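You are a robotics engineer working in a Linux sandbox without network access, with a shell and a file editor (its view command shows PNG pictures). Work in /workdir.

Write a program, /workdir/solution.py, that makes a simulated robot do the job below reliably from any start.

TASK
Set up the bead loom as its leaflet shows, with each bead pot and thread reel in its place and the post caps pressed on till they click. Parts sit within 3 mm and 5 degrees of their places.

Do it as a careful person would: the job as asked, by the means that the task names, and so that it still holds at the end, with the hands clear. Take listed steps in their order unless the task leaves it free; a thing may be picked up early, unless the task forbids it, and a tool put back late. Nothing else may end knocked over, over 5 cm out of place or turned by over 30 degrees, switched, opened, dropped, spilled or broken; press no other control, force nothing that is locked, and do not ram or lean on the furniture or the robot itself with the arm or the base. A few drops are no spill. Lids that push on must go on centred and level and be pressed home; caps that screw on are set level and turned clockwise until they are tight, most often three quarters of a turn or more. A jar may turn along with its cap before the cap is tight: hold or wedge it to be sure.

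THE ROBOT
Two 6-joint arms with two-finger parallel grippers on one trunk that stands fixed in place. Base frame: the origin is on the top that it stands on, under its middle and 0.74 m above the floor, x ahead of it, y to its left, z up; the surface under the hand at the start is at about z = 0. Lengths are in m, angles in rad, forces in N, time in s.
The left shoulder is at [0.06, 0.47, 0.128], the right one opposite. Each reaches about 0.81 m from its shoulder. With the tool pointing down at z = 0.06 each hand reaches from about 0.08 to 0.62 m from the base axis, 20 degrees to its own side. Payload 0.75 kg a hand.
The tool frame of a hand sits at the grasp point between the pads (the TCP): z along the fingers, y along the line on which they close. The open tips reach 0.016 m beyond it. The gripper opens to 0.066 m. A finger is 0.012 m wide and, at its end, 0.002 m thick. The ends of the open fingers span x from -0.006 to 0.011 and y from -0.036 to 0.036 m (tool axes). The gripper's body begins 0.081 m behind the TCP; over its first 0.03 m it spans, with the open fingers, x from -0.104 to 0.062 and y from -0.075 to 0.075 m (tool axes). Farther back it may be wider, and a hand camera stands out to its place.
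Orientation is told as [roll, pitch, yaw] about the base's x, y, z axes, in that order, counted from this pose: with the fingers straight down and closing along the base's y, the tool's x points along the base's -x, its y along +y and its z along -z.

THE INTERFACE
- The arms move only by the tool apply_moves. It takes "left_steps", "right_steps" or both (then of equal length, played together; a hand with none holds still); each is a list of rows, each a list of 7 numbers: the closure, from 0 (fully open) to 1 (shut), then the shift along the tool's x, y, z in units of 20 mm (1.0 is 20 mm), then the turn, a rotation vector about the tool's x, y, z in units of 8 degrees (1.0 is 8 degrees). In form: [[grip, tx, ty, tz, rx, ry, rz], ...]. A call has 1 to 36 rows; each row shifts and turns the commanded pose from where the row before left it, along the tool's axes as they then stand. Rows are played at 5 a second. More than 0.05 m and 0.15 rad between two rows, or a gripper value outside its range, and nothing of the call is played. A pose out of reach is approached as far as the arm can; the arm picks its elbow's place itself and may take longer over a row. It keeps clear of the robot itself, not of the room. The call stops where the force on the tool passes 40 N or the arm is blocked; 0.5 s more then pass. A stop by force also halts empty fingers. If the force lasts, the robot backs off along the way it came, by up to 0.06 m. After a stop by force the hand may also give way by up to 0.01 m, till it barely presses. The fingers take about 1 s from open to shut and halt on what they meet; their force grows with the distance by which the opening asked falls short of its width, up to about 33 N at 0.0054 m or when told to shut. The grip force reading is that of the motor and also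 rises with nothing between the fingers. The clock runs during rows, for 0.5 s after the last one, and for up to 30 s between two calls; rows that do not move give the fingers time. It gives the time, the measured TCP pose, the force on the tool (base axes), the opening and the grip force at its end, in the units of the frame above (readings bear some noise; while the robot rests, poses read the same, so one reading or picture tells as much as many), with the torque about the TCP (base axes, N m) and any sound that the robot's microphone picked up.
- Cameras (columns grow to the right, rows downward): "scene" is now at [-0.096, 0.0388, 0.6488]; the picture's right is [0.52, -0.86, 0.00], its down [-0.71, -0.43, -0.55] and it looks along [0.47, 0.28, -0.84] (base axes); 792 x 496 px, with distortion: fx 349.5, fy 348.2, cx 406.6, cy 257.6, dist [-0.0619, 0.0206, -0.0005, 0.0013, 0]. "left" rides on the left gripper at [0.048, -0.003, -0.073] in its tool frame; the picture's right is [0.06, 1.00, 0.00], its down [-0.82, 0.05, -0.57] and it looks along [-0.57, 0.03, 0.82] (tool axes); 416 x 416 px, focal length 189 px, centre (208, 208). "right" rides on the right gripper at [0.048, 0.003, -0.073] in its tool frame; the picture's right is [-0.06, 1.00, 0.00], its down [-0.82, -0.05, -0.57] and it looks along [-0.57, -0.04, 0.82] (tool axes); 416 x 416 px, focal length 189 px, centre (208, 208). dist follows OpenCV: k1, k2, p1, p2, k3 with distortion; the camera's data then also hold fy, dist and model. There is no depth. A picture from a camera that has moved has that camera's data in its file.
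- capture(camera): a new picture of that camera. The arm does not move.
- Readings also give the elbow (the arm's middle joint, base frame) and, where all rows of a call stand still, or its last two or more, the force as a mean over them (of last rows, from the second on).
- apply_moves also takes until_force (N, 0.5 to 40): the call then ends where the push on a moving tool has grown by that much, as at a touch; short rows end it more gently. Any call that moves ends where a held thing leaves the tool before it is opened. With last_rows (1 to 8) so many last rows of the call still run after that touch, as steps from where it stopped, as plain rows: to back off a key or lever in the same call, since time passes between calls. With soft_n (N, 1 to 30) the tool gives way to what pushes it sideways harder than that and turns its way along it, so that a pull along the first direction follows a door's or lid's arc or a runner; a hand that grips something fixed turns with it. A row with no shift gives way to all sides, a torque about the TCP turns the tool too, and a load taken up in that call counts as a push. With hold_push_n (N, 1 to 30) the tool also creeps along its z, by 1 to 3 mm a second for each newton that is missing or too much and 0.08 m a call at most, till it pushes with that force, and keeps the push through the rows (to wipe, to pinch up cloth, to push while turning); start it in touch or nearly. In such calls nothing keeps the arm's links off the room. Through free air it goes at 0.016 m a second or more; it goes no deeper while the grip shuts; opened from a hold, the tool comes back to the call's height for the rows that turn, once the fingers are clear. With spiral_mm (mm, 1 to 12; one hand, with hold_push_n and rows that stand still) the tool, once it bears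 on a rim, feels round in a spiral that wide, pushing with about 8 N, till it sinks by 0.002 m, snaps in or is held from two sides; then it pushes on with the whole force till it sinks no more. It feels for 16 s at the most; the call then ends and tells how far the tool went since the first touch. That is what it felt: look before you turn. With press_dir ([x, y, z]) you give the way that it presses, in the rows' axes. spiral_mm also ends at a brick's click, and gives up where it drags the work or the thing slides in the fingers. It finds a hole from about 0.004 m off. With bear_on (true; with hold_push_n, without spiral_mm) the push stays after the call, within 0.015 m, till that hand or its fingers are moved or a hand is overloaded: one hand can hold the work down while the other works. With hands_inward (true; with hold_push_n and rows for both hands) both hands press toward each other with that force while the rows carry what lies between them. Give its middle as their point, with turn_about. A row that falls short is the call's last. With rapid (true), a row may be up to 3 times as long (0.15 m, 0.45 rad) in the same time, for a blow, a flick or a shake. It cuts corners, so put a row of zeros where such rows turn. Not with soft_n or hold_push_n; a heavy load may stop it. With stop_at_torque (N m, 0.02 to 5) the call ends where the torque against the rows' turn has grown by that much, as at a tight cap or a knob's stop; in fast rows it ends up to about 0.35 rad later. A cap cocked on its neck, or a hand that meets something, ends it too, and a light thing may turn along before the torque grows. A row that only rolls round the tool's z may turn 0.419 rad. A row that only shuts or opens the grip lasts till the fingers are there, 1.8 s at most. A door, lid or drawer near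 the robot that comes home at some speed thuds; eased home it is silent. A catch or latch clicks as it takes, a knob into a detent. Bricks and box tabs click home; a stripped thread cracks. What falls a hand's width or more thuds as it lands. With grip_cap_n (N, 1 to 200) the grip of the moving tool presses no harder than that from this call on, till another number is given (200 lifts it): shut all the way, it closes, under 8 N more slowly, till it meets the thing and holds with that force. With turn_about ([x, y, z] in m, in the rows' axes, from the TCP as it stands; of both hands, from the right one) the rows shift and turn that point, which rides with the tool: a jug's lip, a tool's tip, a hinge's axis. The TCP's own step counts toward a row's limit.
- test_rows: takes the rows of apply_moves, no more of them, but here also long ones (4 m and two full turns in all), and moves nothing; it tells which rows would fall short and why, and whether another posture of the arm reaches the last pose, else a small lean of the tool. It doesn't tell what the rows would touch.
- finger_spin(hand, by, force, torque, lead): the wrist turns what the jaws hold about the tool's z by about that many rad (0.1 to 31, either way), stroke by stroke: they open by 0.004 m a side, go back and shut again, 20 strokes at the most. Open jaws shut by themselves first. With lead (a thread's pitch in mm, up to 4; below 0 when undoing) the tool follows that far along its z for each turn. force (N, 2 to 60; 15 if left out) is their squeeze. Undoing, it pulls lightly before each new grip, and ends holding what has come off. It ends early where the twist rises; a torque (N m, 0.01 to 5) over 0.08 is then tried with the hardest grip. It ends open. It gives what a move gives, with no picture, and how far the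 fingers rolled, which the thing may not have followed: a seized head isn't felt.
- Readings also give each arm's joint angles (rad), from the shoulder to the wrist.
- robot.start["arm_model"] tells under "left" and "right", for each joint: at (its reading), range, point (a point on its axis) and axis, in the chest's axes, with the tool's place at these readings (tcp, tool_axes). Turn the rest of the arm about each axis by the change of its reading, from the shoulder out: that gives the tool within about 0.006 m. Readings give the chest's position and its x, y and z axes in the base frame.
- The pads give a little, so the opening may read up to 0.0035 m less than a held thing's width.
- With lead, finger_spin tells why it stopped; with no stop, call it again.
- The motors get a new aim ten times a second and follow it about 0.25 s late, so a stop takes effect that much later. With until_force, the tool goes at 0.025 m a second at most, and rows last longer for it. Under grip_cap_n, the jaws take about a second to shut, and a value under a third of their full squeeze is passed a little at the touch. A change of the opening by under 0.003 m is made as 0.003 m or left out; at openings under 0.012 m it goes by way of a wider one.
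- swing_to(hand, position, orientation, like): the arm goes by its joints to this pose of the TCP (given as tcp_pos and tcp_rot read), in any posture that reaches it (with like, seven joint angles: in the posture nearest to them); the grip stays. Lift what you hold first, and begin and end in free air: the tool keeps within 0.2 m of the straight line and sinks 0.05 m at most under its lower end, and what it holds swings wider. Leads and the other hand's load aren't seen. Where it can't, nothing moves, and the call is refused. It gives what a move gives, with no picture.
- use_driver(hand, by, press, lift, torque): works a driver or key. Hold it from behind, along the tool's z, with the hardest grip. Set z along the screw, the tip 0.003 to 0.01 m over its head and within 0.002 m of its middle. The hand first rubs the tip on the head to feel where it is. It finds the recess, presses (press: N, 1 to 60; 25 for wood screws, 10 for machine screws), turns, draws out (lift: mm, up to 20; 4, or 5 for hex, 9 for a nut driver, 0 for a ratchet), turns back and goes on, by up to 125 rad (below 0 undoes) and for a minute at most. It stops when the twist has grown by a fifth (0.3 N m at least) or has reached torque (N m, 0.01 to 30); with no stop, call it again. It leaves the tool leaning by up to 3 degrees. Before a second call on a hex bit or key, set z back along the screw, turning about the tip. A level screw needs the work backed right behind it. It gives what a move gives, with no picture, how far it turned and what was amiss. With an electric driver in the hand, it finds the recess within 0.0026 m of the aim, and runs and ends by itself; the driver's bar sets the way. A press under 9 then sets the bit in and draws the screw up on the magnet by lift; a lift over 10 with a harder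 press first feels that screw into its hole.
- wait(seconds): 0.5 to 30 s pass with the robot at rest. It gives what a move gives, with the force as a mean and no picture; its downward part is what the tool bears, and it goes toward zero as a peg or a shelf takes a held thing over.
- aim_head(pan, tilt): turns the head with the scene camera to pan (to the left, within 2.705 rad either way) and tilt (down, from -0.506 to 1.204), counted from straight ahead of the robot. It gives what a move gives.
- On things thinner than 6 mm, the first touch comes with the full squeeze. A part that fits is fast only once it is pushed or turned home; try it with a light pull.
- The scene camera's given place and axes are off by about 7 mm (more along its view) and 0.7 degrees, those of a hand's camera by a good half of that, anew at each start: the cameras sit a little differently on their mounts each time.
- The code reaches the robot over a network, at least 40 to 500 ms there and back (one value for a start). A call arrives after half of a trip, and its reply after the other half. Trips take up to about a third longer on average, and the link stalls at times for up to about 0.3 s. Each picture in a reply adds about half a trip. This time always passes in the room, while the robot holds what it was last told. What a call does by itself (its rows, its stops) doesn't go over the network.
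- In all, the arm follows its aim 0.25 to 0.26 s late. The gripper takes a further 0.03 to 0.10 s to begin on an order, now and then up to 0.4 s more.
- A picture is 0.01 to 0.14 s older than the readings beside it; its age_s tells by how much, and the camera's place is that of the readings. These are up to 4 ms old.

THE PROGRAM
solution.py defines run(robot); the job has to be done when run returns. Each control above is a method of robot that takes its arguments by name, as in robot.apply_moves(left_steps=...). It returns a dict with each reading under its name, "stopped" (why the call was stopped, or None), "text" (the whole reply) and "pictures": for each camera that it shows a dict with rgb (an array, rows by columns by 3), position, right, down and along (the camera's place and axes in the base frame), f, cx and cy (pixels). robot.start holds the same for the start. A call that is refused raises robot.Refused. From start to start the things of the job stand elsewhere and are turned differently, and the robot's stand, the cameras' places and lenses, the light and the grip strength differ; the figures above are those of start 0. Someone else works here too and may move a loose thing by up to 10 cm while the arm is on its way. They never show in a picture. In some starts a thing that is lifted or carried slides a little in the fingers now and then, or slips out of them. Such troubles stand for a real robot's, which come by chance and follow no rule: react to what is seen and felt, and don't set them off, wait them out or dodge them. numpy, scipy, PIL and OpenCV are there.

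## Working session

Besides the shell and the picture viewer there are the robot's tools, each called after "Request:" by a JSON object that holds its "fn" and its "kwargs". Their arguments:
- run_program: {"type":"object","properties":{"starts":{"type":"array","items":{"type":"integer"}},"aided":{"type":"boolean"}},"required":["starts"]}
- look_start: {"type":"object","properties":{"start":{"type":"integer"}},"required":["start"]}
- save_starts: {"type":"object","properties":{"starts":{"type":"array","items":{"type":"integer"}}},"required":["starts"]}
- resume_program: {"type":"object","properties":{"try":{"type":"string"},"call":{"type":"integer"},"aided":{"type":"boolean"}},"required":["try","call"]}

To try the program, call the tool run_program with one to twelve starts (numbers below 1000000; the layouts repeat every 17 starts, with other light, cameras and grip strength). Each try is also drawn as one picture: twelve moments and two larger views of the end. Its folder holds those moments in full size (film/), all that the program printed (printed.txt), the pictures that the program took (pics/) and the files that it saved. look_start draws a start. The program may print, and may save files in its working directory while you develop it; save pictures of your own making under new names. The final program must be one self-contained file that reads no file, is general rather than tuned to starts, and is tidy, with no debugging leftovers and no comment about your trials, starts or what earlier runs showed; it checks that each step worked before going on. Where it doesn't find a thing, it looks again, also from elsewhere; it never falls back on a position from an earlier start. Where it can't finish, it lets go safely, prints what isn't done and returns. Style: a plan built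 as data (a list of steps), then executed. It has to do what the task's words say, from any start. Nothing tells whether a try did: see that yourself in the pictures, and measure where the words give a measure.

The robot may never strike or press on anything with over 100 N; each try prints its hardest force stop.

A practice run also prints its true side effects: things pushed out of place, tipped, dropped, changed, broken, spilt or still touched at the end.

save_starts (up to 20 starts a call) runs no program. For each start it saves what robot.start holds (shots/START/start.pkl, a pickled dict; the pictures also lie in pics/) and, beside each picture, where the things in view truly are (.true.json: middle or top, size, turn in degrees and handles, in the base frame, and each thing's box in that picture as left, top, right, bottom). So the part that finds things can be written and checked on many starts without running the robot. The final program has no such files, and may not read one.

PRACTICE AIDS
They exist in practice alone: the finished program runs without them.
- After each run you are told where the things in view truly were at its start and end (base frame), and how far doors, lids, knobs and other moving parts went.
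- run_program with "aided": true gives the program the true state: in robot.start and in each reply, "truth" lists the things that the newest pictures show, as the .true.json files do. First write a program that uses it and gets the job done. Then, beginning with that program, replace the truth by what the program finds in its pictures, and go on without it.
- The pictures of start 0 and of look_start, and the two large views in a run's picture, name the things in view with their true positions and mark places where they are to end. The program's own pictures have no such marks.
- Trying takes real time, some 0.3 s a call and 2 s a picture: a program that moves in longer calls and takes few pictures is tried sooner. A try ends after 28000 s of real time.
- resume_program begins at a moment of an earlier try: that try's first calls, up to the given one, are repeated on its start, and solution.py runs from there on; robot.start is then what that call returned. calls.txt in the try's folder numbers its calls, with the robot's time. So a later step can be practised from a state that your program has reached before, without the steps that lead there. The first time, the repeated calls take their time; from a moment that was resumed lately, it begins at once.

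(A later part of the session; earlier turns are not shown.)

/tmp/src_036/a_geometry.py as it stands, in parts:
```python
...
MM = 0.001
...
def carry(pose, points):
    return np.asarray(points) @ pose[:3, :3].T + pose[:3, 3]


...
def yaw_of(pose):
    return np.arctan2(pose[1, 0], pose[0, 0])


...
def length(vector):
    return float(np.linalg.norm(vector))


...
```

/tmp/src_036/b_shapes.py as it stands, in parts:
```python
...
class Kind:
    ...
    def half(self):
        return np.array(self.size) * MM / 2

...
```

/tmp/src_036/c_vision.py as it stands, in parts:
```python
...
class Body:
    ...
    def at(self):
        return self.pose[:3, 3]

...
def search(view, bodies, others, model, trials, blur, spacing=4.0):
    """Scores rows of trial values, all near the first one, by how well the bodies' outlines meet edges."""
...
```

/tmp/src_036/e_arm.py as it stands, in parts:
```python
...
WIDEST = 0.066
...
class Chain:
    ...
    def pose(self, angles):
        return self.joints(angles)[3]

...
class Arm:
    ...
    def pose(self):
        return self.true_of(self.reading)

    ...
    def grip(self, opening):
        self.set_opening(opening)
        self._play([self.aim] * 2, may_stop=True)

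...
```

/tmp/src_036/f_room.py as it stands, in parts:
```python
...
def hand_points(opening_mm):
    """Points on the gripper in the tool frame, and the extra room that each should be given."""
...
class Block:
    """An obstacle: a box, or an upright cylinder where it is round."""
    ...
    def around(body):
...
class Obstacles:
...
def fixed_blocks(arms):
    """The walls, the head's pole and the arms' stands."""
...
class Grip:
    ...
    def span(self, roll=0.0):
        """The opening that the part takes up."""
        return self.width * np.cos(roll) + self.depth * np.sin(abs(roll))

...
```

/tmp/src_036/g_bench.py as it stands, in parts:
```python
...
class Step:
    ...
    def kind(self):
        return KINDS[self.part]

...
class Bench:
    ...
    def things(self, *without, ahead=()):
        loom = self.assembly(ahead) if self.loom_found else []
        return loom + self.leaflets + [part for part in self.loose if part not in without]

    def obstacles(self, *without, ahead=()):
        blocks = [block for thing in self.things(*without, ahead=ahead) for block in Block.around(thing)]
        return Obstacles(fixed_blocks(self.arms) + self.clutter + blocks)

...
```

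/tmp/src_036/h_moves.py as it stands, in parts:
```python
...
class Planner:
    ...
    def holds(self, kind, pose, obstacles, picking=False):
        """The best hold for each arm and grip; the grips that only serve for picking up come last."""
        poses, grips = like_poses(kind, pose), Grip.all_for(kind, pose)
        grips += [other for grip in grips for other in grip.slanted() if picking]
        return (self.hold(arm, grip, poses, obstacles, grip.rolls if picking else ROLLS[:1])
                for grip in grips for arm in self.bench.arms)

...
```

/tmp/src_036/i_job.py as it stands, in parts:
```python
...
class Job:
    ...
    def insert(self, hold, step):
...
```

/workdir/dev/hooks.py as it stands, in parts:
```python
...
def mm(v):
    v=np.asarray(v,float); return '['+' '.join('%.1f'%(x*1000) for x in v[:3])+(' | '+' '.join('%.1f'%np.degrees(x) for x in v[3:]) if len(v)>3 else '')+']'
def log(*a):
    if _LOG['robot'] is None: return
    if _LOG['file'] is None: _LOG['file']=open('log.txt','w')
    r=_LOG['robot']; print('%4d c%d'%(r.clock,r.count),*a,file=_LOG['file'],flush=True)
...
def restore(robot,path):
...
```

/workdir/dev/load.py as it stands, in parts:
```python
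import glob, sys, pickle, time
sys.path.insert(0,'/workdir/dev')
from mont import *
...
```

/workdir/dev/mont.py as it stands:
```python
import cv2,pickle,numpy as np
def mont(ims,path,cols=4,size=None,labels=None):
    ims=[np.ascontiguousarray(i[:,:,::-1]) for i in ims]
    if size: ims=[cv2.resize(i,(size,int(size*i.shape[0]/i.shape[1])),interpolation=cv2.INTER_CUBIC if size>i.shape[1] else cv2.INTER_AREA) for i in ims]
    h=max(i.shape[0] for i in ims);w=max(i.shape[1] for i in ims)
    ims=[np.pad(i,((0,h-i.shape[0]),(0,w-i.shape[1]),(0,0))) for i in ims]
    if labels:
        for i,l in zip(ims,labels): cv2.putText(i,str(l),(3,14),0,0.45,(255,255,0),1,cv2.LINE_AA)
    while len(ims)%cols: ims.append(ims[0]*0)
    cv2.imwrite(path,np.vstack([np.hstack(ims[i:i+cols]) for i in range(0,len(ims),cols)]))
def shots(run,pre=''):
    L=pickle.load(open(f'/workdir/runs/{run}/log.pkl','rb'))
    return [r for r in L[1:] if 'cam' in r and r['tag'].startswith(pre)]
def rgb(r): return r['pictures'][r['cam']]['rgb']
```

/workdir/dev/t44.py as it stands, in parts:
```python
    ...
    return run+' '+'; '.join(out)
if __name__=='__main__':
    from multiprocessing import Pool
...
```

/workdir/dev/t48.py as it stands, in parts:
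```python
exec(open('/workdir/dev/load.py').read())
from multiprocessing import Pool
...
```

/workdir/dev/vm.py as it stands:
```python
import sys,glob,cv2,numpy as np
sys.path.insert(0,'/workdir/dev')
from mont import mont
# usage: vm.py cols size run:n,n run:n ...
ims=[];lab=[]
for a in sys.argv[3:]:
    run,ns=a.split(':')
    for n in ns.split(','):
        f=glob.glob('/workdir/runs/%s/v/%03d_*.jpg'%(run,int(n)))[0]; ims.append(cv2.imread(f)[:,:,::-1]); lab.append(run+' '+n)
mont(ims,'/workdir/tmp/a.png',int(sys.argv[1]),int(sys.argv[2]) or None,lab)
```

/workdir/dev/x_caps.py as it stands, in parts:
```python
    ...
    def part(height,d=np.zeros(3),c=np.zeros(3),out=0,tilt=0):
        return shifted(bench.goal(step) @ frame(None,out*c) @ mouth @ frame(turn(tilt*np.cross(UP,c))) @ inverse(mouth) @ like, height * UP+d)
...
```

```bash
cd /workdir; grep -E "DROP|SETBACK|fallen|CRASH|END" runs/036_start133/log.txt | cut -c1-200 | head -40; echo; grep -E "DROP|SETBACK|fallen|CRASH|END|ASKEW|NO WAY" runs/036_start135/log.txt | cut -c1-220 | head -70
```

```text
   0 c0 DROPS AT {16, 8}
 446 c283 DROPPED post at [410.2 235.0 176.3]
 446 c283 SETBACK the post has slipped out of the fingers
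 461 c296 065_fallen merit 0.93 support 0.98 evidence 83 tilt 90 at [432.6 275.7 10.0] post err [0.6 0.7 -1.0] 0.2
 465 c298 066_fallen merit 0.78 support 0.86 evidence 89 tilt 89 at [432.5 275.8 10.3] post err [0.5 0.8 -0.7] 0.4
1010 c610 DROPPED cap at [337.5 61.2 152.3]
1010 c610 SETBACK the cap has slipped out of the fingers
1076 c640 SETBACK no cap is in sight
1095 c652 140_fallen merit 0.54 support 0.61 evidence 5 tilt 0 at [262.9 70.3 30.2] cap err [-6.1 -12.7 -24.8] 1.4
1107 c656 143_fallen merit 0.39 support 0.46 evidence 1 tilt 90 at [258.9 71.0 36.6] cap err [-10.1 -12.0 -18.4] -64.8
1141 c668 SETBACK no cap is in sight
1162 c682 154_fallen merit 0.52 support 0.75 evidence 5 tilt 1 at [253.4 69.3 30.3] cap err [-15.6 -13.7 -24.7] 6.0
1199 c695 SETBACK no cap is in sight
1235 c714 168_fallen merit 0.33 support 0.90 evidence 5 tilt 90 at [208.7 54.2 16.8] cap err [-60.3 -28.8 -38.2] 7.8
1260 c723 SETBACK no cap is in sight
1296 c741 180_fallen merit 0.36 support 0.62 evidence 7 tilt 91 at [324.8 272.3 39.2] cap err [-12.2 -23.7 -43.8] -71.0
1310 c747 183_fallen merit 0.57 support 0.66 evidence 10 tilt 89 at [264.2 69.0 36.6] cap err [-4.8 -14.0 -18.4] -1.0
1314 c749 184_fallen merit 0.35 support 0.57 evidence 5 tilt 89 at [272.5 68.9 36.4] cap err [3.5 -14.1 -18.6] -2.7
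1327 c754 SETBACK no cap is in sight
1383 c780 210_fallen merit 0.48 support 0.64 evidence 9 tilt 90 at [268.7 69.4 38.8] cap err [-0.3 -13.6 -16.2] -21.5
1387 c782 211_fallen merit 0.36 support 0.54 evidence 3 tilt 90 at [282.6 72.1 36.7] cap err [13.6 -10.9 -18.3] 84.5
1392 c784 SETBACK no cap is in sight
1452 c811 SETBACK no cap is in sight
1514 c839 SETBACK no cap is in sight
1543 c854 240_fallen merit 0.36 support 0.92 evidence 12 tilt 0 at [195.2 41.3 8.0] cap err [-73.8 -41.7 -47.0] -78.6
1596 c871 SETBACK no cap is in sight
1613 c883 251_fallen merit 0.40 support 0.66 evidence 4 tilt 90 at [461.3 -342.4 16.9] cap err [192.3 -425.4 -38.1] -9.8
1661 c899 SETBACK no cap is in sight
1710 c920 267_fallen merit 0.33 support 0.63 evidence 3 tilt 90 at [211.2 90.6 16.8] cap err [-57.8 7.6 -38.2] 46.6
1732 c927 271_fallen merit 0.32 support 0.55 evidence 2 tilt 90 at [458.8 -332.9 14.6] cap err [189.8 -415.9 -40.4] -81.1
1732 c927 SETBACK no cap is in sight
1751 c937 END done 16 clicked 3 cpu 353

   0 c0 DROPS AT {9, 7}
 124 c53 SETBACK the loom is not where it was
 504 c242 DROPPED post at [245.7 228.1 174.0]
 504 c242 SETBACK the post has slipped out of the fingers
 534 c257 058_fallen merit 0.82 support 0.85 evidence 41 tilt 90 at [140.9 315.6 11.9] post err [-0.1 1.6 -1.1] -72.4
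 542 c259 059_fallen merit 0.72 support 0.78 evidence 47 tilt 90 at [141.3 316.0 14.8] post err [0.3 2.0 1.8] 56.1
 542 c259 == post at -145, -46 mm  ASKEW RELAY to [240.0 325.0 12.8] left from [141.3 316.0 14.8] width 22 place [-2.5 0.0 2.5] tilt 90>90 lean -24 roll 0.00 cost 1.5 0.8 18.1 cpu 44
 589 c279 == post at -145, -46 mm  ASKEW RELAY to [240.0 450.0 32.0] left from [239.1 324.9 12.8] width 22 place [-2.5 0.0 2.5] tilt 90>0 lean -42 roll 0.00 cost 1.6 1.8 2.8 cpu 47
 758 c364 DROPPED post at [220.2 -14.2 187.9]
 758 c364 SETBACK the post has slipped out of the fingers
 785 c378 084_fallen merit 0.90 support 0.97 evidence 89 tilt 90 at [149.4 -28.5 12.5] post err [1.4 0.5 -0.5] 27.2
 794 c380 085_fallen merit 0.77 support 0.89 evidence 65 tilt 91 at [149.4 -29.8 12.1] post err [1.4 -0.8 -0.9] 75.9
 794 c380 == post at 145, -46 mm  ASKEW RELAY to [390.0 425.0 12.8] left from [149.4 -29.8 12.1] width 22 place [-2.5 0.0 2.5] tilt 91>90 lean -24 roll 0.00 cost 207.9 0.8 18.3 cpu 65
 804 c383 == post at 145, -46 mm  ASKEW RELAY to [390.0 425.0 12.8] left from [149.4 -29.1 12.8] width 22 place [-2.5 0.0 2.5] tilt 91>90 lean -24 roll 0.00 cost 212.0 0.8 18.3 cpu 67
 819 c392 SETBACK the left hand has come down on something
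 831 c396 == post at 145, -46 mm  ASKEW RELAY to [390.0 425.0 12.8] left from [149.7 -28.7 13.1] width 22 place [-2.5 0.0 2.5] tilt 91>90 lean -24 roll 0.00 cost 215.2 0.8 18.3 cpu 74
 859 c405 SETBACK the left hand has come down on something
 870 c408 == post at 145, -46 mm  ASKEW RELAY to [440.0 -175.0 12.8] right from [149.8 -28.8 13.6] width 22 place [-2.5 0.0 2.5] tilt 91>90 lean -24 roll 0.00 cost 214.7 0.8 20.6 cpu 81
 940 c432 == post at 145, -46 mm  ASKEW RELAY to [440.0 -100.0 32.0] right from [440.9 -174.1 12.8] width 22 place [-2.5 0.0 2.5] tilt 90>0 lean -42 roll 0.00 cost 3.8 2.3 3.2 cpu 90
1675 c746 SETBACK the right hand has come down on something
1704 c755 SETBACK the right hand has come down on something
1733 c764 SETBACK the right hand has come down on something
1764 c773 SETBACK the right hand has come down on something
1793 c782 SETBACK the right hand has come down on something
1822 c791 SETBACK the right hand has come down on something
1864 c806 SETBACK the right hand has come down on something
1893 c815 SETBACK the right hand has come down on something
1924 c824 SETBACK the right hand has come down on something
1955 c833 SETBACK the right hand has come down on something
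1986 c842 SETBACK the right hand has come down on something
2019 c851 SETBACK the right hand has come down on something
2041 c861 END done 16 clicked 3 cpu 345
```

```bash
cd /workdir; awk '$1>=1600 && $1<=1735' runs/036_start135/log.txt | cut -c1-230; grep -n "DROP\|SETBACK" runs/036_start132/log.txt | cut -c1-160
```

```text
1600 c710 held first 0.04 best 0.89 change [-7.5 -0.0 2.1 | 0.0 6.0 -0.0]
1600 c710 150_held  cap err [-18.3 -393.1 45.3] -1.6
1606 c712   creep [2.5 -2.3 0.7 | -0.0 -0.1 -0.2] bias [0.0 0.0 0.0 | 0.0 0.0 0.0]
1607 c713   creep [0.4 -0.9 1.2 | -0.0 -0.2 0.1] bias [-2.0 1.9 -0.6 | 0.0 0.1 0.2]
1611 c715 stood [-0.3 -0.9 -0.1 | -0.3 -0.0 -0.2]
1615 c717 == cap at 145, -46 mm   final right from [189.7 -150.9 8.0] width 34 place [0.0 0.0 2.5] tilt 0>0 lean 12 roll 0.00 cost 0.4 0.7 0.0 cpu 192
1618 c720 151_spot merit 0.76 support 0.84 moved [-1.0 -0.1 1.3 | -0.0 0.0 0.2] cap err [-29.3 -391.1 -73.7] -1.8
1622 c723 152_spot merit 0.68 support 0.76 moved [0.2 0.0 0.6 | 0.0 0.0 -0.4] cap err [-29.1 -391.0 -73.1] -2.2
1625 c724   creep [1.1 -1.9 1.3 | -0.2 -0.2 0.1] bias [0.0 0.0 0.0 | 0.0 0.0 0.0]
1627 c725   creep [-0.1 0.3 -0.1 | -0.0 -0.1 -0.0] bias [-0.9 1.5 -1.0 | 0.1 0.1 -0.0]
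1628 c726   creep [0.7 0.4 0.1 | 0.1 -0.1 -0.0] bias [-0.8 1.3 -0.9 | 0.1 0.2 -0.0]
1630 c727 gripped width 33.1 off [-0.8 0.6 -1.4 | 0.1 0.3 -0.2]
1632 c728 -- put final cost 0.7
1635 c730 held first 0.68 best 0.78 change [-2.1 0.0 -0.3 | 0.0 -0.3 -0.0]
1635 c730 153_loom seen 0.7355763821558889 [np.float64(0.74)] cap err [13.9 -289.4 49.3] 0.1; loom err [2.8 1.5 0.0] 0.1
1640 c732   creep [0.0 -1.8 0.6 | -0.2 -0.0 -0.2] bias [0.0 0.0 0.0 | 0.0 0.0 0.0]
1640 c733 held first 0.92 best 0.92 change [0.1 -0.0 -0.1 | 0.0 -0.0 -0.0]
1640 c733 154_loom seen 0.827117553151077 [np.float64(0.83)] cap err [-3.2 -307.1 23.7] 1.8; loom err [2.9 1.5 0.0] 0.2
1642 c734   creep [0.6 -1.0 -0.6 | -0.1 -0.1 -0.2] bias [-0.0 1.4 -0.5 | 0.1 0.0 0.2]
1644 c735   creep [-1.2 1.9 -0.3 | 0.1 -0.0 0.3] bias [-0.5 2.2 -0.0 | 0.3 0.1 0.4]
1645 c736   creep [-0.1 -0.1 -0.1 | 0.2 0.0 0.3] bias [0.4 0.7 0.2 | 0.2 0.1 0.1]
1646 c737   creep [-0.3 0.4 0.1 | 0.1 0.1 0.0] bias [0.5 0.8 0.3 | 0.0 0.1 -0.1]
1646 c737 at corner [ 0.7 -0.7  0. ] [-5.6 -5.3 10.9 | 14.7 -13.5 0.0] 
1651 c738 hooked [0.9 0.6 1.9 | 0.1 -0.0 -0.0]  [5.2, 10.8, 5.2]
1653 c739 !! apply_moves  {'heard': 'snap'}
1655 c740 let go 
1655 c740 == cap at 145, 46 mm   RELAY to [440.0 -100.0 8.0] right from [149.6 -241.1 8.0] width 35 place [0.0 0.0 2.5] tilt 0>0 lean 36 roll 0.00 cost 93.1 7.3 2.9 cpu 203
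1668 c742 155_spot merit 0.91 support 1.00 moved [4.0 0.1 0.7 | 0.0 -0.0 1.2] cap err [-64.4 -480.9 -74.3] 0.6
1672 c745 156_spot merit 0.88 support 0.96 moved [0.1 -0.1 1.4 | 0.0 0.0 -0.2] cap err [-64.3 -481.0 -73.0] 0.4
1675 c746   creep [6.0 12.8 21.6 | 4.8 -2.2 -0.3] bias [0.0 0.0 0.0 | 0.0 0.0 0.0]
1675 c746 SETBACK the right hand has come down on something
1681 c749 157_survey missing [] leaflets 2 merits cap:0.90 cpu 203
1681 c749     loom err [2.3 1.7 0.0] 0.0; cap err [-67.8 -481.2 -75.0] -0.8
1681 c749 == cap at 145, 46 mm   RELAY to [440.0 -100.0 8.0] right from [150.2 -241.2 8.0] width 35 place [0.0 0.0 2.5] tilt 0>0 lean 36 roll 0.00 cost 96.1 7.3 2.9 cpu 214
1697 c751 158_spot merit 0.91 support 1.00 moved [3.3 -0.0 0.7 | 0.0 -0.0 1.3] cap err [-64.5 -481.2 -74.3] 0.5
1701 c754 159_spot merit 0.86 support 0.95 moved [0.3 0.3 1.4 | 0.0 0.0 -0.4] cap err [-64.2 -480.9 -72.9] 0.1
1704 c755   creep [5.6 13.2 21.6 | 4.9 -2.2 -0.2] bias [0.0 0.0 0.0 | 0.0 0.0 0.0]
1704 c755 SETBACK the right hand has come down on something
1710 c758 160_survey missing [] leaflets 2 merits cap:0.90 cpu 215
1710 c758     loom err [2.2 1.7 0.0] 0.0; cap err [-67.7 -481.2 -75.0] -0.5
1710 c758 == cap at 145, 46 mm   RELAY to [440.0 -100.0 8.0] right from [150.3 -241.2 8.0] width 35 place [0.0 0.0 2.5] tilt 0>0 lean 36 roll 0.00 cost 97.0 7.3 2.9 cpu 226
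1726 c760 161_spot merit 0.90 support 1.00 moved [3.5 -0.0 0.7 | 0.0 -0.0 1.2] cap err [-64.2 -481.2 -74.3] 0.7
1731 c763 162_spot merit 0.88 support 0.95 moved [-0.0 0.2 1.5 | 0.0 0.0 -0.4] cap err [-64.3 -481.0 -72.9] 0.3
1733 c764   creep [4.9 12.3 21.6 | 4.6 -2.2 -0.1] bias [0.0 0.0 0.0 | 0.0 0.0 0.0]
1733 c764 SETBACK the right hand has come down on something
1:   0 c0 DROPS AT {2, 13}
12:  51 c24 SETBACK the red pot is not where it was
87: 195 c105 DROPPED blue pot at [298.4 39.9 159.7]
88: 195 c105 SETBACK the blue pot has slipped out of the fingers
152: 338 c190 SETBACK the black reel is not where it was
175: 384 c218 SETBACK no black reel is in sight
202: 436 c247 SETBACK no black reel is in sight
228: 494 c278 SETBACK no black reel is in sight
252: 550 c306 SETBACK no black reel is in sight
555:1081 c651 DROPPED cap at [225.1 271.4 146.1]
556:1081 c651 SETBACK the cap has slipped out of the fingers
597:1207 c711 SETBACK the cap is not where it was
```

```bash
cd /workdir; grep -E "== cap|-- put RELAY" runs/036_start135/log.txt | cut -c1-200 | head -20; sed -n 140,275p runs/036_start132/log.txt | grep -vE "creep|^ *[0-9]+ c[0-9]+     " | cut -c1-170 | head -60; python3 dev/vm.py 3 520 036_start135:1,155,157
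```

```text
 248 c116 -- put RELAY at [165.0 25.0 19.0] cost 1.2
 570 c270 -- put RELAY at [240.0 325.0 12.8] cost 0.8
 610 c291 -- put RELAY at [240.0 450.0 32.0] cost 1.8
 905 c420 -- put RELAY at [440.0 -175.0 12.8] cost 0.8
 964 c443 -- put RELAY at [440.0 -100.0 32.0] cost 2.5
1199 c553 -- put RELAY at [415.0 -25.0 11.5] cost 1.4
1290 c589 == cap at -145, -46 mm   RELAY to [440.0 0.0 8.0] right from [84.2 -101.9 8.0] width 34 place [0.0 0.0 2.5] tilt 0>0 lean -24 roll 0.00 cost 1.8 0.7 4.3 cpu 134
1321 c600 -- put RELAY at [440.0 0.0 8.0] cost 0.7
1346 c609 == cap at -145, -46 mm   final left from [440.0 -0.7 8.0] width 34 place [0.0 0.0 2.5] tilt 0>0 lean 24 roll 0.00 cost 0.8 1.1 0.0 cpu 141
1416 c643 == cap at -145, 46 mm   RELAY to [440.0 50.0 8.0] right from [550.3 -107.7 8.0] width 30 place [0.0 0.0 2.5] tilt 0>0 lean -36 roll 0.00 cost 1.1 1.6 3.6 cpu 167
1463 c655 -- put RELAY at [440.0 50.0 8.0] cost 1.6
1487 c664 == cap at -145, 46 mm   final left from [441.0 50.7 8.0] width 34 place [0.0 0.0 2.5] tilt 0>0 lean -12 roll 0.00 cost 0.4 0.7 0.0 cpu 175
1556 c696 == cap at 145, -46 mm   RELAY to [415.0 -175.0 8.0] right from [335.3 -227.1 8.0] width 40 place [0.0 0.0 2.5] tilt 0>0 lean 12 roll 0.00 cost 7.0 6.1 3.2 cpu 190
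1594 c708 -- put RELAY at [190.0 -150.0 8.0] cost 0.4
1615 c717 == cap at 145, -46 mm   final right from [189.7 -150.9 8.0] width 34 place [0.0 0.0 2.5] tilt 0>0 lean 12 roll 0.00 cost 0.4 0.7 0.0 cpu 192
1655 c740 == cap at 145, 46 mm   RELAY to [440.0 -100.0 8.0] right from [149.6 -241.1 8.0] width 35 place [0.0 0.0 2.5] tilt 0>0 lean 36 roll 0.00 cost 93.1 7.3 2.9 cpu 203
1681 c749 == cap at 145, 46 mm   RELAY to [440.0 -100.0 8.0] right from [150.2 -241.2 8.0] width 35 place [0.0 0.0 2.5] tilt 0>0 lean 36 roll 0.00 cost 96.1 7.3 2.9 cpu 214
1710 c758 == cap at 145, 46 mm   RELAY to [440.0 -100.0 8.0] right from [150.3 -241.2 8.0] width 35 place [0.0 0.0 2.5] tilt 0>0 lean 36 roll 0.00 cost 97.0 7.3 2.9 cpu 226
1739 c767 == cap at 145, 46 mm   RELAY to [440.0 -100.0 8.0] right from [150.2 -241.2 8.0] width 35 place [0.0 0.0 2.5] tilt 0>0 lean 36 roll 0.00 cost 98.9 7.3 2.9 cpu 239
1770 c776 == cap at 145, 46 mm   RELAY to [440.0 -100.0 8.0] right from [150.2 -241.1 8.0] width 35 place [0.0 0.0 2.5] tilt 0>0 lean 36 roll 0.00 cost 100.4 7.3 2.9 cpu 251
 327 c181 held first 0.65 best 0.65 change [-0.1 -0.1 0.3 | -0.1 0.1 -0.0]
 327 c181 037_loom seen 0.7737059741865728 [np.float64(0.77)] blue pot err [-2.3 3.0 1.8] 0.0; loom err [-1.0 1.6 0.0] 0.3
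 329 c183 at entry [-0.6 1.1 7.1 | 0.0 0.0 -0.0] pot [0.252, 0.102, 0.037] yaw 65 z [0.023, 0.052]
 330 c184 entered [-0.2 1.1 2.6 | 0.2 0.1 0.2] pot [0.252, 0.102, 0.033] yaw 65 z [0.019, 0.047] [-1.4, 1.3, 9.7]
 331 c185 entered [-0.2 1.0 2.6 | 0.2 0.1 0.2] pot [0.252, 0.102, 0.033] yaw 65 z [0.019, 0.047] [-2.8, 2.2, 15.6]
 334 c187 let go pot [0.252, 0.102, 0.033] yaw 65 z [0.019, 0.047]
 334 c188 038_loom seen 0.7886507762862566 [np.float64(0.79)] loom err [-0.7 1.5 0.0] 0.3
 334 c188 039_check blue pot at 56, -26 mm support 0.73 off [0.4 -0.1 0.4 | -0.2 -0.0 -0.0] blue pot err [-0.9 2.2 0.4] 0.0
 334 c188 == black reel at -35, 36 mm   final left from [193.7 -47.2 19.0] width 29 place [0.0 0.0 2.0] tilt 0>0 lean 12 roll 0.00 cost 1.4 0.1 0.0 cpu 44
 338 c190 040_spot merit 0.17 support 0.26 moved [-22.3 -12.3 -0.7 | -0.0 0.0 -0.0] black reel err [-0.6 1.5 3.3] 0.0
 338 c190 SETBACK the black reel is not where it was
 345 c194 041_survey missing ['black reel'] leaflets 2 merits comb:0.84 roller:0.82 comb:0.80 reel:0.59 cpu 47
 349 c196 042_survey missing ['black reel'] leaflets 2 merits comb:0.84 roller:0.82 comb:0.80 reel:0.59 cpu 48
 352 c198 043_survey missing ['black reel'] leaflets 2 merits comb:0.84 roller:0.82 comb:0.80 reel:0.59 cpu 48
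 355 c202 044_survey missing ['black reel'] leaflets 2 merits comb:0.84 roller:0.82 comb:0.80 reel:0.59 cpu 49
 359 c204 045_survey missing ['black reel'] leaflets 2 merits comb:0.84 roller:0.82 comb:0.80 reel:0.59 cpu 49
 364 c206 046_survey missing ['black reel'] leaflets 2 merits comb:0.84 roller:0.82 comb:0.80 reel:0.59 cpu 49
 369 c209 047_survey missing ['black reel'] leaflets 2 merits comb:0.84 roller:0.82 comb:0.80 reel:0.59 cpu 49
 372 c211 048_survey missing ['black reel'] leaflets 2 merits comb:0.84 roller:0.82 comb:0.80 reel:0.59 cpu 50
 376 c213 049_survey missing ['black reel'] leaflets 2 merits comb:0.84 roller:0.82 comb:0.80 reel:0.59 cpu 50
 381 c216 050_survey missing ['black reel'] leaflets 2 merits comb:0.84 roller:0.82 comb:0.80 reel:0.59 cpu 50
 384 c218 051_survey missing ['black reel'] leaflets 2 merits comb:0.84 roller:0.82 comb:0.80 reel:0.59 cpu 50
 384 c218 SETBACK no black reel is in sight
 388 c222 052_survey missing ['black reel'] leaflets 2 merits roller:0.84 comb:0.83 comb:0.80 reel:0.63 cpu 53
 392 c224 053_survey missing ['black reel'] leaflets 2 merits roller:0.84 comb:0.83 comb:0.80 reel:0.63 cpu 53
 394 c226 054_survey missing ['black reel'] leaflets 2 merits roller:0.84 comb:0.83 comb:0.80 reel:0.63 cpu 54
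 400 c230 055_survey missing ['black reel'] leaflets 2 merits roller:0.84 comb:0.83 comb:0.80 reel:0.63 cpu 55
 402 c232 056_survey missing ['black reel'] leaflets 2 merits roller:0.84 comb:0.83 comb:0.80 reel:0.63 cpu 56
 402 c232 057_fallen merit 0.31 support 0.47 evidence 1 tilt 90 at [157.7 -452.5 15.0] black reel err [-14.3 -391.5 0.0] 0.0
 407 c234 058_survey missing ['black reel'] leaflets 2 merits roller:0.84 comb:0.83 comb:0.80 reel:0.63 cpu 57
 411 c236 059_survey missing ['black reel'] leaflets 2 merits roller:0.84 comb:0.83 comb:0.80 reel:0.63 cpu 58
 417 c238 060_survey missing ['black reel'] leaflets 2 merits roller:0.84 comb:0.83 comb:0.80 reel:0.63 cpu 58
 424 c241 061_survey missing ['black reel'] leaflets 2 merits roller:0.84 comb:0.83 comb:0.80 reel:0.63 cpu 59
 424 c241 062_fallen merit 0.70 support 0.84 evidence 37 tilt 91 at [170.2 -60.5 14.2] black reel err [-1.8 0.5 -0.8] 0.0
 429 c243 063_fallen merit 0.56 support 0.72 evidence 13 tilt 91 at [170.4 -58.9 14.2] black reel err [-1.6 2.1 -0.8] 0.0
 432 c245 064_survey missing ['black reel'] leaflets 2 merits roller:0.84 comb:0.83 comb:0.80 reel:0.63 cpu 61
 432 c245 065_fallen merit 0.38 support 0.57 evidence 7 tilt 90 at [172.6 -63.0 14.9] black reel err [0.6 -2.0 -0.1] 0.0
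 436 c247 066_survey missing ['black reel'] leaflets 2 merits roller:0.84 comb:0.83 comb:0.80 reel:0.63 cpu 62
 436 c247 SETBACK no black reel is in sight
 444 c251 067_survey missing ['black reel'] leaflets 2 merits cap:0.85 roller:0.84 comb:0.78 reel:0.68 cpu 65
 448 c253 068_survey missing ['black reel'] leaflets 2 merits cap:0.85 roller:0.84 comb:0.78 reel:0.68 cpu 66
 450 c255 069_survey missing ['black reel'] leaflets 2 merits cap:0.85 roller:0.84 comb:0.78 reel:0.68 cpu 66
 456 c259 070_survey missing ['black reel'] leaflets 2 merits cap:0.85 roller:0.84 comb:0.78 reel:0.68 cpu 67
 461 c261 071_survey missing ['black reel'] leaflets 2 merits cap:0.85 roller:0.84 comb:0.78 reel:0.68 cpu 68
 465 c263 072_survey missing ['black reel'] leaflets 2 merits cap:0.85 roller:0.84 comb:0.78 reel:0.68 cpu 69
 469 c265 073_survey missing ['black reel'] leaflets 2 merits cap:0.85 roller:0.84 comb:0.78 reel:0.68 cpu 70
 475 c267 074_survey missing ['black reel'] leaflets 2 merits cap:0.85 roller:0.84 comb:0.78 reel:0.68 cpu 70
 481 c270 075_survey missing ['black reel'] leaflets 2 merits cap:0.85 roller:0.84 comb:0.78 reel:0.68 cpu 71
 481 c270 076_fallen merit 0.62 support 0.77 evidence 35 tilt 91 at [169.8 -60.9 14.4] black reel err [-2.2 0.1 -0.6] 0.0
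 485 c272 077_fallen merit 0.51 support 0.67 evidence 13 tilt 91 at [170.5 -59.2 14.6] black reel err [-1.5 1.8 -0.4] 0.0
 487 c274 078_survey missing ['black reel'] leaflets 2 merits cap:0.85 roller:0.84 comb:0.78 reel:0.68 cpu 72
 487 c274 079_fallen merit 0.53 support 0.67 evidence 32 tilt 89 at [171.0 -59.3 14.5] black reel err [-1.0 1.7 -0.5] 0.0
 494 c278 080_survey missing ['black reel'] leaflets 2 merits cap:0.85 roller:0.84 comb:0.78 reel:0.68 cpu 74
 494 c278 SETBACK no black reel is in sight
 500 c282 081_survey missing ['black reel'] leaflets 2 merits comb:0.86 roller:0.83 comb:0.79 reel:0.67 cpu 77
 505 c284 082_survey missing ['black reel'] leaflets 2 merits comb:0.86 roller:0.83 comb:0.79 reel:0.67 cpu 78
 507 c286 083_survey missing ['black reel'] leaflets 2 merits comb:0.86 roller:0.83 comb:0.79 reel:0.67 cpu 78
 512 c290 084_survey missing ['black reel'] leaflets 2 merits comb:0.86 roller:0.83 comb:0.79 reel:0.67 cpu 79
 517 c292 085_survey missing ['black reel'] leaflets 2 merits comb:0.86 roller:0.83 comb:0.79 reel:0.67 cpu 80
 521 c294 086_survey missing ['black reel'] leaflets 2 merits comb:0.86 roller:0.83 comb:0.79 reel:0.67 cpu 81
```

View /workdir/tmp/a.png

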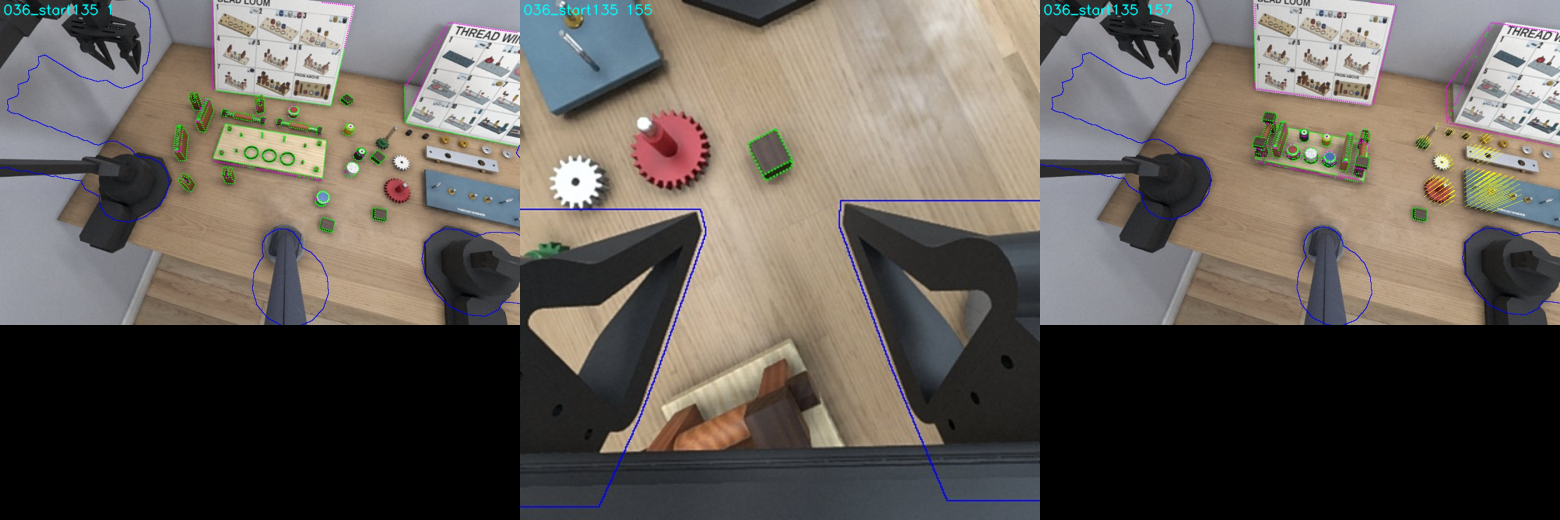

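```bash
cd /workdir; ls runs/036_start135/cp | tr '\n' ' '; grep -E "== cap" runs/033_start118/log.txt runs/029_start101/log.txt | cut -c1-210; cat > /tmp/q7.py <<'EOF'
import sys,glob; sys.path.insert(0,'/workdir/dev')
exec(open('/workdir/dev/load.py').read())
def job_at(run,cp):
    class R: pass
    d=pickle.load(open('/workdir/runs/%s/cp/%04d.pkl'%(run,cp),'rb')); R.start=d['start']; R.Refused=Exception
    return restore(R,'/workdir/runs/%s/cp/%04d.pkl'%(run,cp))
def why(job,part,n=12):
    b=job.bench; P=job.planner
    groups={'fixed':fixed_blocks(b.arms),'clutter':b.clutter,'things':[k for t in b.things(part) for k in Block.around(t)]}
    for label,ob in (('all',b.obstacles(part)),('no clutter',Obstacles(groups['fixed']+groups['things']))):
        hs=sorted((h for h in P.holds(part.kind,part.pose,ob,True) if h.arm),key=cost_of); print(label)
        for h in hs[:n]:
            out=[]
            for g,bl in groups.items():
                pts,extra=hand_points(round(min(h.grip.span(h.roll)+0.012,WIDEST)/MM)); W=carry(h.tool,pts)
                gaps=[(Obstacles([k]).gaps(W,extra).min(),k) for k in bl]; gp,k=min(gaps,key=lambda x:x[0])
                out.append('%s %.1f@%s h%.0f'%(g,gp*1000,mm(k.pose[:3,3]),2000*k.half[2]))
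            print('  %.1f %s w%.0f lean %.0f yaw %.0f'%(h.cost,h.arm.side,h.grip.width*1000,np.degrees(h.grip.lean),np.degrees(yaw_of(h.tool))),' '.join(out))
if __name__=='__main__':
    job=job_at('036_start135',740); b=job.bench; print([(p.kind.name,mm(p.at),np.degrees(yaw_of(p.pose)).round()) for p in b.loose]); why(job,b.loose[0],6)
    print([(mm(k.pose[:3,3]*[1,1,2])) for k in b.clutter if length(k.pose[:2,3]-b.loose[0].at[:2])<0.11])
EOF
python3 /tmp/q7.py
```

```text
0022.pkl 0033.pkl 0046.pkl 0056.pkl 0068.pkl 0081.pkl 0092.pkl 0105.pkl 0116.pkl 0125.pkl 0139.pkl 0152.pkl 0164.pkl 0177.pkl 0190.pkl 0203.pkl 0214.pkl 0227.pkl 0238.pkl 0251.pkl 0270.pkl 0279.pkl 0291.pkl 0300.pkl 0312.pkl 0325.pkl 0336.pkl 0349.pkl 0360.pkl 0374.pkl 0383.pkl 0396.pkl 0408.pkl 0420.pkl 0429.pkl 0432.pkl 0443.pkl 0452.pkl 0464.pkl 0477.pkl 0491.pkl 0504.pkl 0515.pkl 0528.pkl 0539.pkl 0553.pkl 0563.pkl 0576.pkl 0589.pkl 0600.pkl 0609.pkl 0621.pkl 0634.pkl 0643.pkl 0655.pkl 0664.pkl 0676.pkl 0688.pkl 0696.pkl 0708.pkl 0717.pkl 0728.pkl 0740.pkl 0749.pkl 0758.pkl 0767.pkl 0776.pkl 0785.pkl 0799.pkl 0809.pkl 0818.pkl 0827.pkl 0836.pkl 0845.pkl runs/033_start118/log.txt: 600 c369 == cap at -145, -46 mm   RELAY to [140.0 100.0 8.0] right from [553.5 -102.8 8.0] width 30 place [0.0 0.0 2.5] tilt 0>0 lean -24 roll 0.00 cost 0.8 1.9 4.6 cpu 55
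runs/033_start118/log.txt: 645 c389 == cap at -145, -46 mm   final left from [139.6 101.0 8.0] width 34 place [0.0 0.0 2.5] tilt 0>0 lean -12 roll 0.00 cost 1.4 0.8 0.0 cpu 60
runs/033_start118/log.txt: 701 c421 == cap at -145, 46 mm   RELAY to [140.0 100.0 8.0] right from [90.3 -101.5 8.0] width 34 place [0.0 0.0 2.5] tilt 0>0 lean -24 roll 0.00 cost 1.7 1.9 4.7 cpu 67
runs/033_start118/log.txt: 748 c443 == cap at -145, 46 mm   final left from [139.0 100.5 8.0] width 34 place [0.0 0.0 2.5] tilt 0>0 lean -12 roll 0.00 cost 1.5 0.7 0.0 cpu 72
runs/033_start118/log.txt: 812 c478 == cap at 145, -46 mm   final right from [341.4 -223.7 8.0] width 30 place [0.0 0.0 2.5] tilt 0>0 lean 24 roll 0.00 cost 49.1 2.2 0.0 cpu 75
runs/033_start118/log.txt: 823 c486 == cap at 145, -46 mm   final right from [339.2 -224.1 11.8] width 30 place [0.0 0.0 2.5] tilt 0>0 lean 0 roll 0.00 cost 38.8 1.4 0.0 cpu 75
runs/033_start118/log.txt: 912 c539 == cap at 145, -46 mm   final right from [190.4 -124.7 8.0] width 34 place [0.0 0.0 2.5] tilt 0>0 lean -12 roll 0.00 cost 0.4 0.8 0.0 cpu 80
runs/033_start118/log.txt: 946 c562 == cap at 145, 46 mm   final right from [154.3 -240.0 8.0] width 30 place [0.0 0.0 2.5] tilt 0>0 lean 12 roll 0.00 cost 334.2 1.7 0.0 cpu 81
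runs/029_start101/log.txt: 588 c377 == cap at -145, -46 mm   RELAY to [140.0 100.0 8.0] right from [547.3 -107.7 8.0] width 30 place [0.0 0.0 2.5] tilt 0>0 lean -24 roll 0.00 cost 0.5 1.8 4.6 cpu 47
runs/029_start101/log.txt: 633 c398 == cap at -145, -46 mm   final left from [139.9 101.7 8.0] width 34 place [0.0 0.0 2.5] tilt 0>0 lean -12 roll 0.00 cost 1.4 0.7 0.0 cpu 52
runs/029_start101/log.txt: 688 c430 == cap at -145, 46 mm   RELAY to [140.0 100.0 8.0] right from [85.5 -103.0 8.0] width 34 place [0.0 0.0 2.5] tilt 0>0 lean -24 roll 0.00 cost 1.8 1.8 4.6 cpu 57
runs/029_start101/log.txt: 732 c452 == cap at -145, 46 mm   final left from [139.5 101.1 8.0] width 34 place [0.0 0.0 2.5] tilt 0>0 lean -12 roll 0.00 cost 1.5 0.7 0.0 cpu 61
runs/029_start101/log.txt: 793 c485 == cap at 145, -46 mm   final right from [335.6 -227.6 8.0] width 34 place [0.0 0.0 2.5] tilt 0>0 lean 0 roll 0.00 cost 108.7 0.6 0.0 cpu 63
runs/029_start101/log.txt: 803 c493 == cap at 145, -46 mm   final right from [339.2 -224.5 10.1] width 34 place [0.0 0.0 2.5] tilt 0>0 lean 0 roll 0.00 cost 86.0 0.6 0.0 cpu 64
runs/029_start101/log.txt: 845 c525 == cap at 145, 46 mm   final right from [151.2 -242.4 8.0] width 30 place [0.0 0.0 2.5] tilt 0>0 lean 12 roll 0.00 cost 317.6 1.7 0.0 cpu 65
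[('cap', '[149.6 -241.1 8.0]', np.float64(91.0))]
all
  93.1 right w35 lean 36 yaw -112 fixed 50.0@[780.0 0.0 300.0] h600 clutter -2.2@[210.0 -255.0 55.0] h110 things 2.6@[230.4 -49.1 83.0] h16
  250.3 right w35 lean 24 yaw -112 fixed 50.0@[780.0 0.0 300.0] h600 clutter -7.4@[210.0 -255.0 55.0] h110 things 28.0@[230.4 -49.1 83.0] h16
  260.8 right w30 lean 12 yaw -89 fixed 50.0@[780.0 0.0 300.0] h600 clutter -4.2@[195.0 -270.0 55.0] h110 things 41.9@[230.4 -49.1 83.0] h16
  269.9 right w30 lean -12 yaw 91 fixed 38.1@[59.9 -469.9 43.0] h86 clutter -5.9@[210.0 -255.0 55.0] h110 things 50.0@[270.9 97.5 9.5] h19
  284.7 right w35 lean -24 yaw -112 fixed 19.3@[59.9 -469.9 43.0] h86 clutter -4.7@[195.0 -285.0 52.5] h105 things 50.0@[270.9 97.5 9.5] h19
  343.1 right w30 lean 0 yaw 91 fixed 10.3@[59.9 -469.9 43.0] h86 clutter -6.1@[195.0 -285.0 52.5] h105 things 50.0@[270.9 97.5 9.5] h19
no clutter
  0.3 right w34 lean 12 yaw -179 fixed 46.0@[59.9 -469.9 43.0] h86 clutter -10.3@[225.0 -270.0 52.5] h105 things 50.0@[270.9 97.5 9.5] h19
  0.3 right w30 lean -12 yaw -89 fixed 29.1@[59.9 -469.9 43.0] h86 clutter -10.4@[195.0 -285.0 52.5] h105 things 50.0@[270.9 97.5 9.5] h19
  0.4 right w34 lean -12 yaw 1 fixed 43.3@[59.9 -469.9 43.0] h86 clutter -10.9@[195.0 -285.0 52.5] h105 things 50.0@[270.9 97.5 9.5] h19
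  0.4 right w34 lean 0 yaw -179 fixed 36.4@[59.9 -469.9 43.0] h86 clutter -9.5@[225.0 -270.0 52.5] h105 things 50.0@[270.9 97.5 9.5] h19
  0.4 right w30 lean 0 yaw -89 fixed 48.3@[59.9 -469.9 43.0] h86 clutter -8.9@[195.0 -285.0 52.5] h105 things 50.0@[270.9 97.5 9.5] h19
  0.6 right w34 lean 24 yaw -179 fixed 50.0@[780.0 0.0 300.0] h600 clutter -9.9@[240.0 -285.0 40.0] h80 things 50.0@[270.9 97.5 9.5] h19
['[195.0 -285.0 105.0]', '[195.0 -315.0 50.0]', '[195.0 -300.0 80.0]', '[195.0 -270.0 110.0]', '[210.0 -315.0 55.0]', '[210.0 -300.0 80.0]', '[210.0 -285.0 100.0]', '[210.0 -270.0 110.0]', '[210.0 -330.0 20.0]', '[210.0 -255.0 110.0]', '[225.0 -315.0 55.0]', '[225.0 -300.0 75.0]', '[225.0 -285.0 90.0]', '[225.0 -270.0 105.0]', '[225.0 -255.0 105.0]', '[240.0 -300.0 65.0]', '[240.0 -285.0 80.0]', '[240.0 -270.0 85.0]', '[240.0 -255.0 85.0]', '[255.0 -270.0 60.0]', '[255.0 -255.0 60.0]']
```

```bash
cd /workdir; cat > /tmp/q8.py <<'EOF'
import re,glob,os
for f in sorted(glob.glob('/workdir/runs/0[23][0-9]_*/log.txt')):
    run=f.split('/')[-2]
    if run[:3] not in ('024','027','029','030','033','034','036'): continue
    s=int(run.split('start')[1]); out=[]
    for l in open(f):
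        m=re.search(r'c(\d+) == (\w+ ?\w*) at.* (left|right) from (\[[^\]]*\]).*lean (-?\d+).*cost ([\d.]+) ([\d.]+)',l)
        if m and 'ASKEW' not in l and max(float(m[6]),float(m[7]))>25: out.append('c%s %s %s l%s %s/%s'%(m[1],m[2].split()[-1] if 'at' not in m[2] else m[2],m[4],m[5],m[6],m[7]))
    n=sum('come down' in l for l in open(f))
    if out or n: print(run,'L%d'%(s%17),'down',n,'; '.join(out[:4]))
EOF
python3 /tmp/q8.py
```

```text
024_start70 L2 down 14 
024_start73 L5 down 0 c171 comb [181.6 416.6 30.1] l-36 52.1/2.6
027_start77 L9 down 0 c511 cap [164.2 -53.9 8.0] l-12 84.7/0.9
027_start78 L10 down 0 c486 cap [447.4 -12.5 8.0] l24 40.8/2.2
027_start79 L11 down 0 c596 cap [134.7 190.2 8.0] l36 209.0/2.0; c600 cap [134.8 187.3 8.8] l24 45.5/1.8
027_start83 L15 down 0 c521 cap [230.9 -215.5 8.0] l24 42.2/1.8
027_start84 L16 down 0 c480 cap [341.8 -223.9 8.0] l24 93.3/2.2; c514 cap [157.5 -239.9 8.0] l12 185.7/1.7
029_start101 L16 down 0 c485 cap [335.6 -227.6 8.0] l0 108.7/0.6; c493 cap [339.2 -224.5 10.1] l0 86.0/0.6; c525 cap [151.2 -242.4 8.0] l12 317.6/1.7
029_start107 L5 down 0 c175 comb [180.0 414.3 30.0] l-36 47.2/2.6; c178 comb [181.7 416.0 30.0] l-36 50.4/2.6
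030_start108 L6 down 0 c484 cap [298.6 -256.9 9.1] l12 35.2/0.4
030_start109 L7 down 0 c463 cap [230.3 -215.1 8.0] l12 32.9/1.5
030_start111 L9 down 0 c494 roller [369.2 227.5 11.5] l0 38.7/1.5
030_start112 L10 down 0 c454 cap [446.2 -13.2 8.0] l24 41.6/2.2
033_start118 L16 down 4 c478 cap [341.4 -223.7 8.0] l24 49.1/2.2; c486 cap [339.2 -224.1 11.8] l0 38.8/1.4; c562 cap [154.3 -240.0 8.0] l12 334.2/1.7
034_start124 L5 down 0 c178 comb [182.4 415.1 29.6] l-36 46.1/2.6
034_start126 L7 down 0 c633 cap [136.2 -228.2 9.5] l0 35.7/0.4
034_start129 L10 down 0 c581 cap [456.8 55.1 8.0] l-12 39.2/0.7; c612 cap [446.5 -15.1 8.0] l-24 43.1/2.3; c700 cap [132.7 75.8 8.0] l-24 83.9/2.1
036_start135 L16 down 14 c740 cap [149.6 -241.1 8.0] l36 93.1/7.3; c749 cap [150.2 -241.2 8.0] l36 96.1/7.3; c758 cap [150.3 -241.2 8.0] l36 97.0/7.3; c767 cap [150.2 -241.2 8.0] l36 98.9/7.3
```

```bash
cd /workdir; awk '$1>=812 && $1<=915' runs/033_start118/log.txt | cut -c1-200 | head -50; ls runs/033_start118/v | sed -n '175,200p' | tr '\n' ' '
```

```text
 812 c478 == cap at 145, -46 mm   final right from [341.4 -223.7 8.0] width 30 place [0.0 0.0 2.5] tilt 0>0 lean 24 roll 0.00 cost 49.1 2.2 0.0 cpu 75
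 818 c482 102_spot merit 0.89 support 0.99 moved [-1.8 -1.2 1.1 | 0.0 -0.0 -1.3] 
 821 c485 103_spot merit 0.67 support 0.88 moved [-0.4 0.9 2.7 | -0.0 -0.0 0.5] 
 823 c486 == cap at 145, -46 mm   final right from [339.2 -224.1 11.8] width 30 place [0.0 0.0 2.5] tilt 0>0 lean 0 roll 0.00 cost 38.8 1.4 0.0 cpu 75
 826 c488 104_spot merit 0.89 support 0.99 moved [-0.7 -1.6 0.2 | -0.0 0.0 0.1] 
 829 c491 105_spot merit 0.89 support 0.99 moved [-0.1 0.2 -1.4 | -0.0 0.0 -0.3] 
 830 c492   creep [-0.1 0.7 1.3 | -0.1 -0.0 0.2] bias [0.0 0.0 0.0 | 0.0 0.0 0.0]
 832 c493   creep [-0.2 1.1 1.1 | 0.0 -0.1 0.1] bias [0.1 -0.6 -1.1 | 0.0 0.0 -0.1]
 833 c494   creep [0.7 1.6 3.3 | 0.1 -0.3 -0.1] bias [0.2 -1.5 -1.9 | 0.0 0.1 -0.2]
 834 c495 gripped width 28.7 off [1.5 1.9 3.0 | 0.3 -0.5 -0.1]
 836 c496 -- put final cost 0.7
 838 c498 held first 0.72 best 0.73 change [-0.3 0.0 0.9 | 0.0 -0.0 -0.0]
 838 c498 106_loom seen 0.8209791213502584 [np.float64(0.82)] ; 
 841 c500   creep [0.0 0.9 13.6 | 1.0 -0.8 -0.2] bias [0.0 0.0 0.0 | 0.0 0.0 0.0]
 841 c500 SETBACK the right hand has come down on something
 847 c505 107_survey missing [] leaflets 2 merits cap:0.73 cpu 77
 847 c505 -- put final cost 0.8
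 853 c507 held first 0.76 best 0.76 change [0.1 -0.0 -0.1 | 0.0 -0.0 -0.0]
 853 c507 108_loom seen 0.7391690942032222 [np.float64(0.74)] ; 
 857 c509   creep [0.2 -1.0 7.2 | 0.8 -0.4 0.0] bias [0.0 0.0 0.0 | 0.0 0.0 0.0]
 857 c509 SETBACK the right hand has come down on something
 865 c513 109_survey missing [] leaflets 2 merits cap:0.74 cpu 77
 865 c513 -- put final cost 2.6
 869 c515 held first 0.70 best 0.70 change [-0.2 0.0 0.0 | 0.0 -0.0 0.0]
 869 c515 110_loom seen 0.824945376359527 [np.float64(0.82)] ; 
 873 c517   creep [-0.4 1.1 14.6 | 1.1 -0.9 -0.1] bias [0.0 0.0 0.0 | 0.0 0.0 0.0]
 873 c517 SETBACK the right hand has come down on something
 878 c522 111_survey missing [] leaflets 2 merits cap:0.76 cpu 78
 878 c522 -- put final cost 2.8
 885 c524 held first 0.68 best 0.68 change [0.0 -0.0 -0.1 | 0.0 -0.0 -0.0]
 885 c524 112_loom seen 0.7288272461064249 [np.float64(0.73)] ; 
 888 c526   creep [-1.1 -1.1 7.1 | 0.3 -0.4 -0.2] bias [0.0 0.0 0.0 | 0.0 0.0 0.0]
 888 c526 SETBACK the right hand has come down on something
 897 c530 113_survey missing [] leaflets 2 merits cap:0.75 cpu 79
 897 c530 -- put RELAY at [190.0 -125.0 8.0] cost 0.5
 901 c532 held first 0.99 best 0.99 change [-0.3 -0.0 0.1 | 0.0 0.0 0.0]
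 901 c532 114_held  
 905 c534   creep [-1.1 -0.4 1.8 | -0.1 0.0 -0.4] bias [0.0 0.0 0.0 | 0.0 0.0 0.0]
 906 c535   creep [-0.2 0.1 -0.2 | -0.3 0.1 -0.0] bias [0.9 0.4 -1.4 | 0.1 -0.0 0.3]
 908 c537 stood [0.4 0.2 1.4 | 0.3 -0.1 0.3]
 912 c539 == cap at 145, -46 mm   final right from [190.4 -124.7 8.0] width 34 place [0.0 0.0 2.5] tilt 0>0 lean -12 roll 0.00 cost 0.4 0.8 0.0 cpu 80
088_held.jpg 088_held.pkl 089_spot.jpg 089_spot.pkl 090_spot.jpg 090_spot.pkl 091_loom.jpg 091_loom.pkl 092_loom.jpg 092_loom.pkl 093_loom.jpg 093_loom.pkl 094_spot.jpg 094_spot.pkl 095_spot.jpg 095_spot.pkl 096_held.jpg 096_held.pkl 097_spot.jpg 097_spot.pkl 098_spot.jpg 098_spot.pkl 099_loom.jpg 099_loom.pkl 100_loom.jpg 100_loom.pkl 
```

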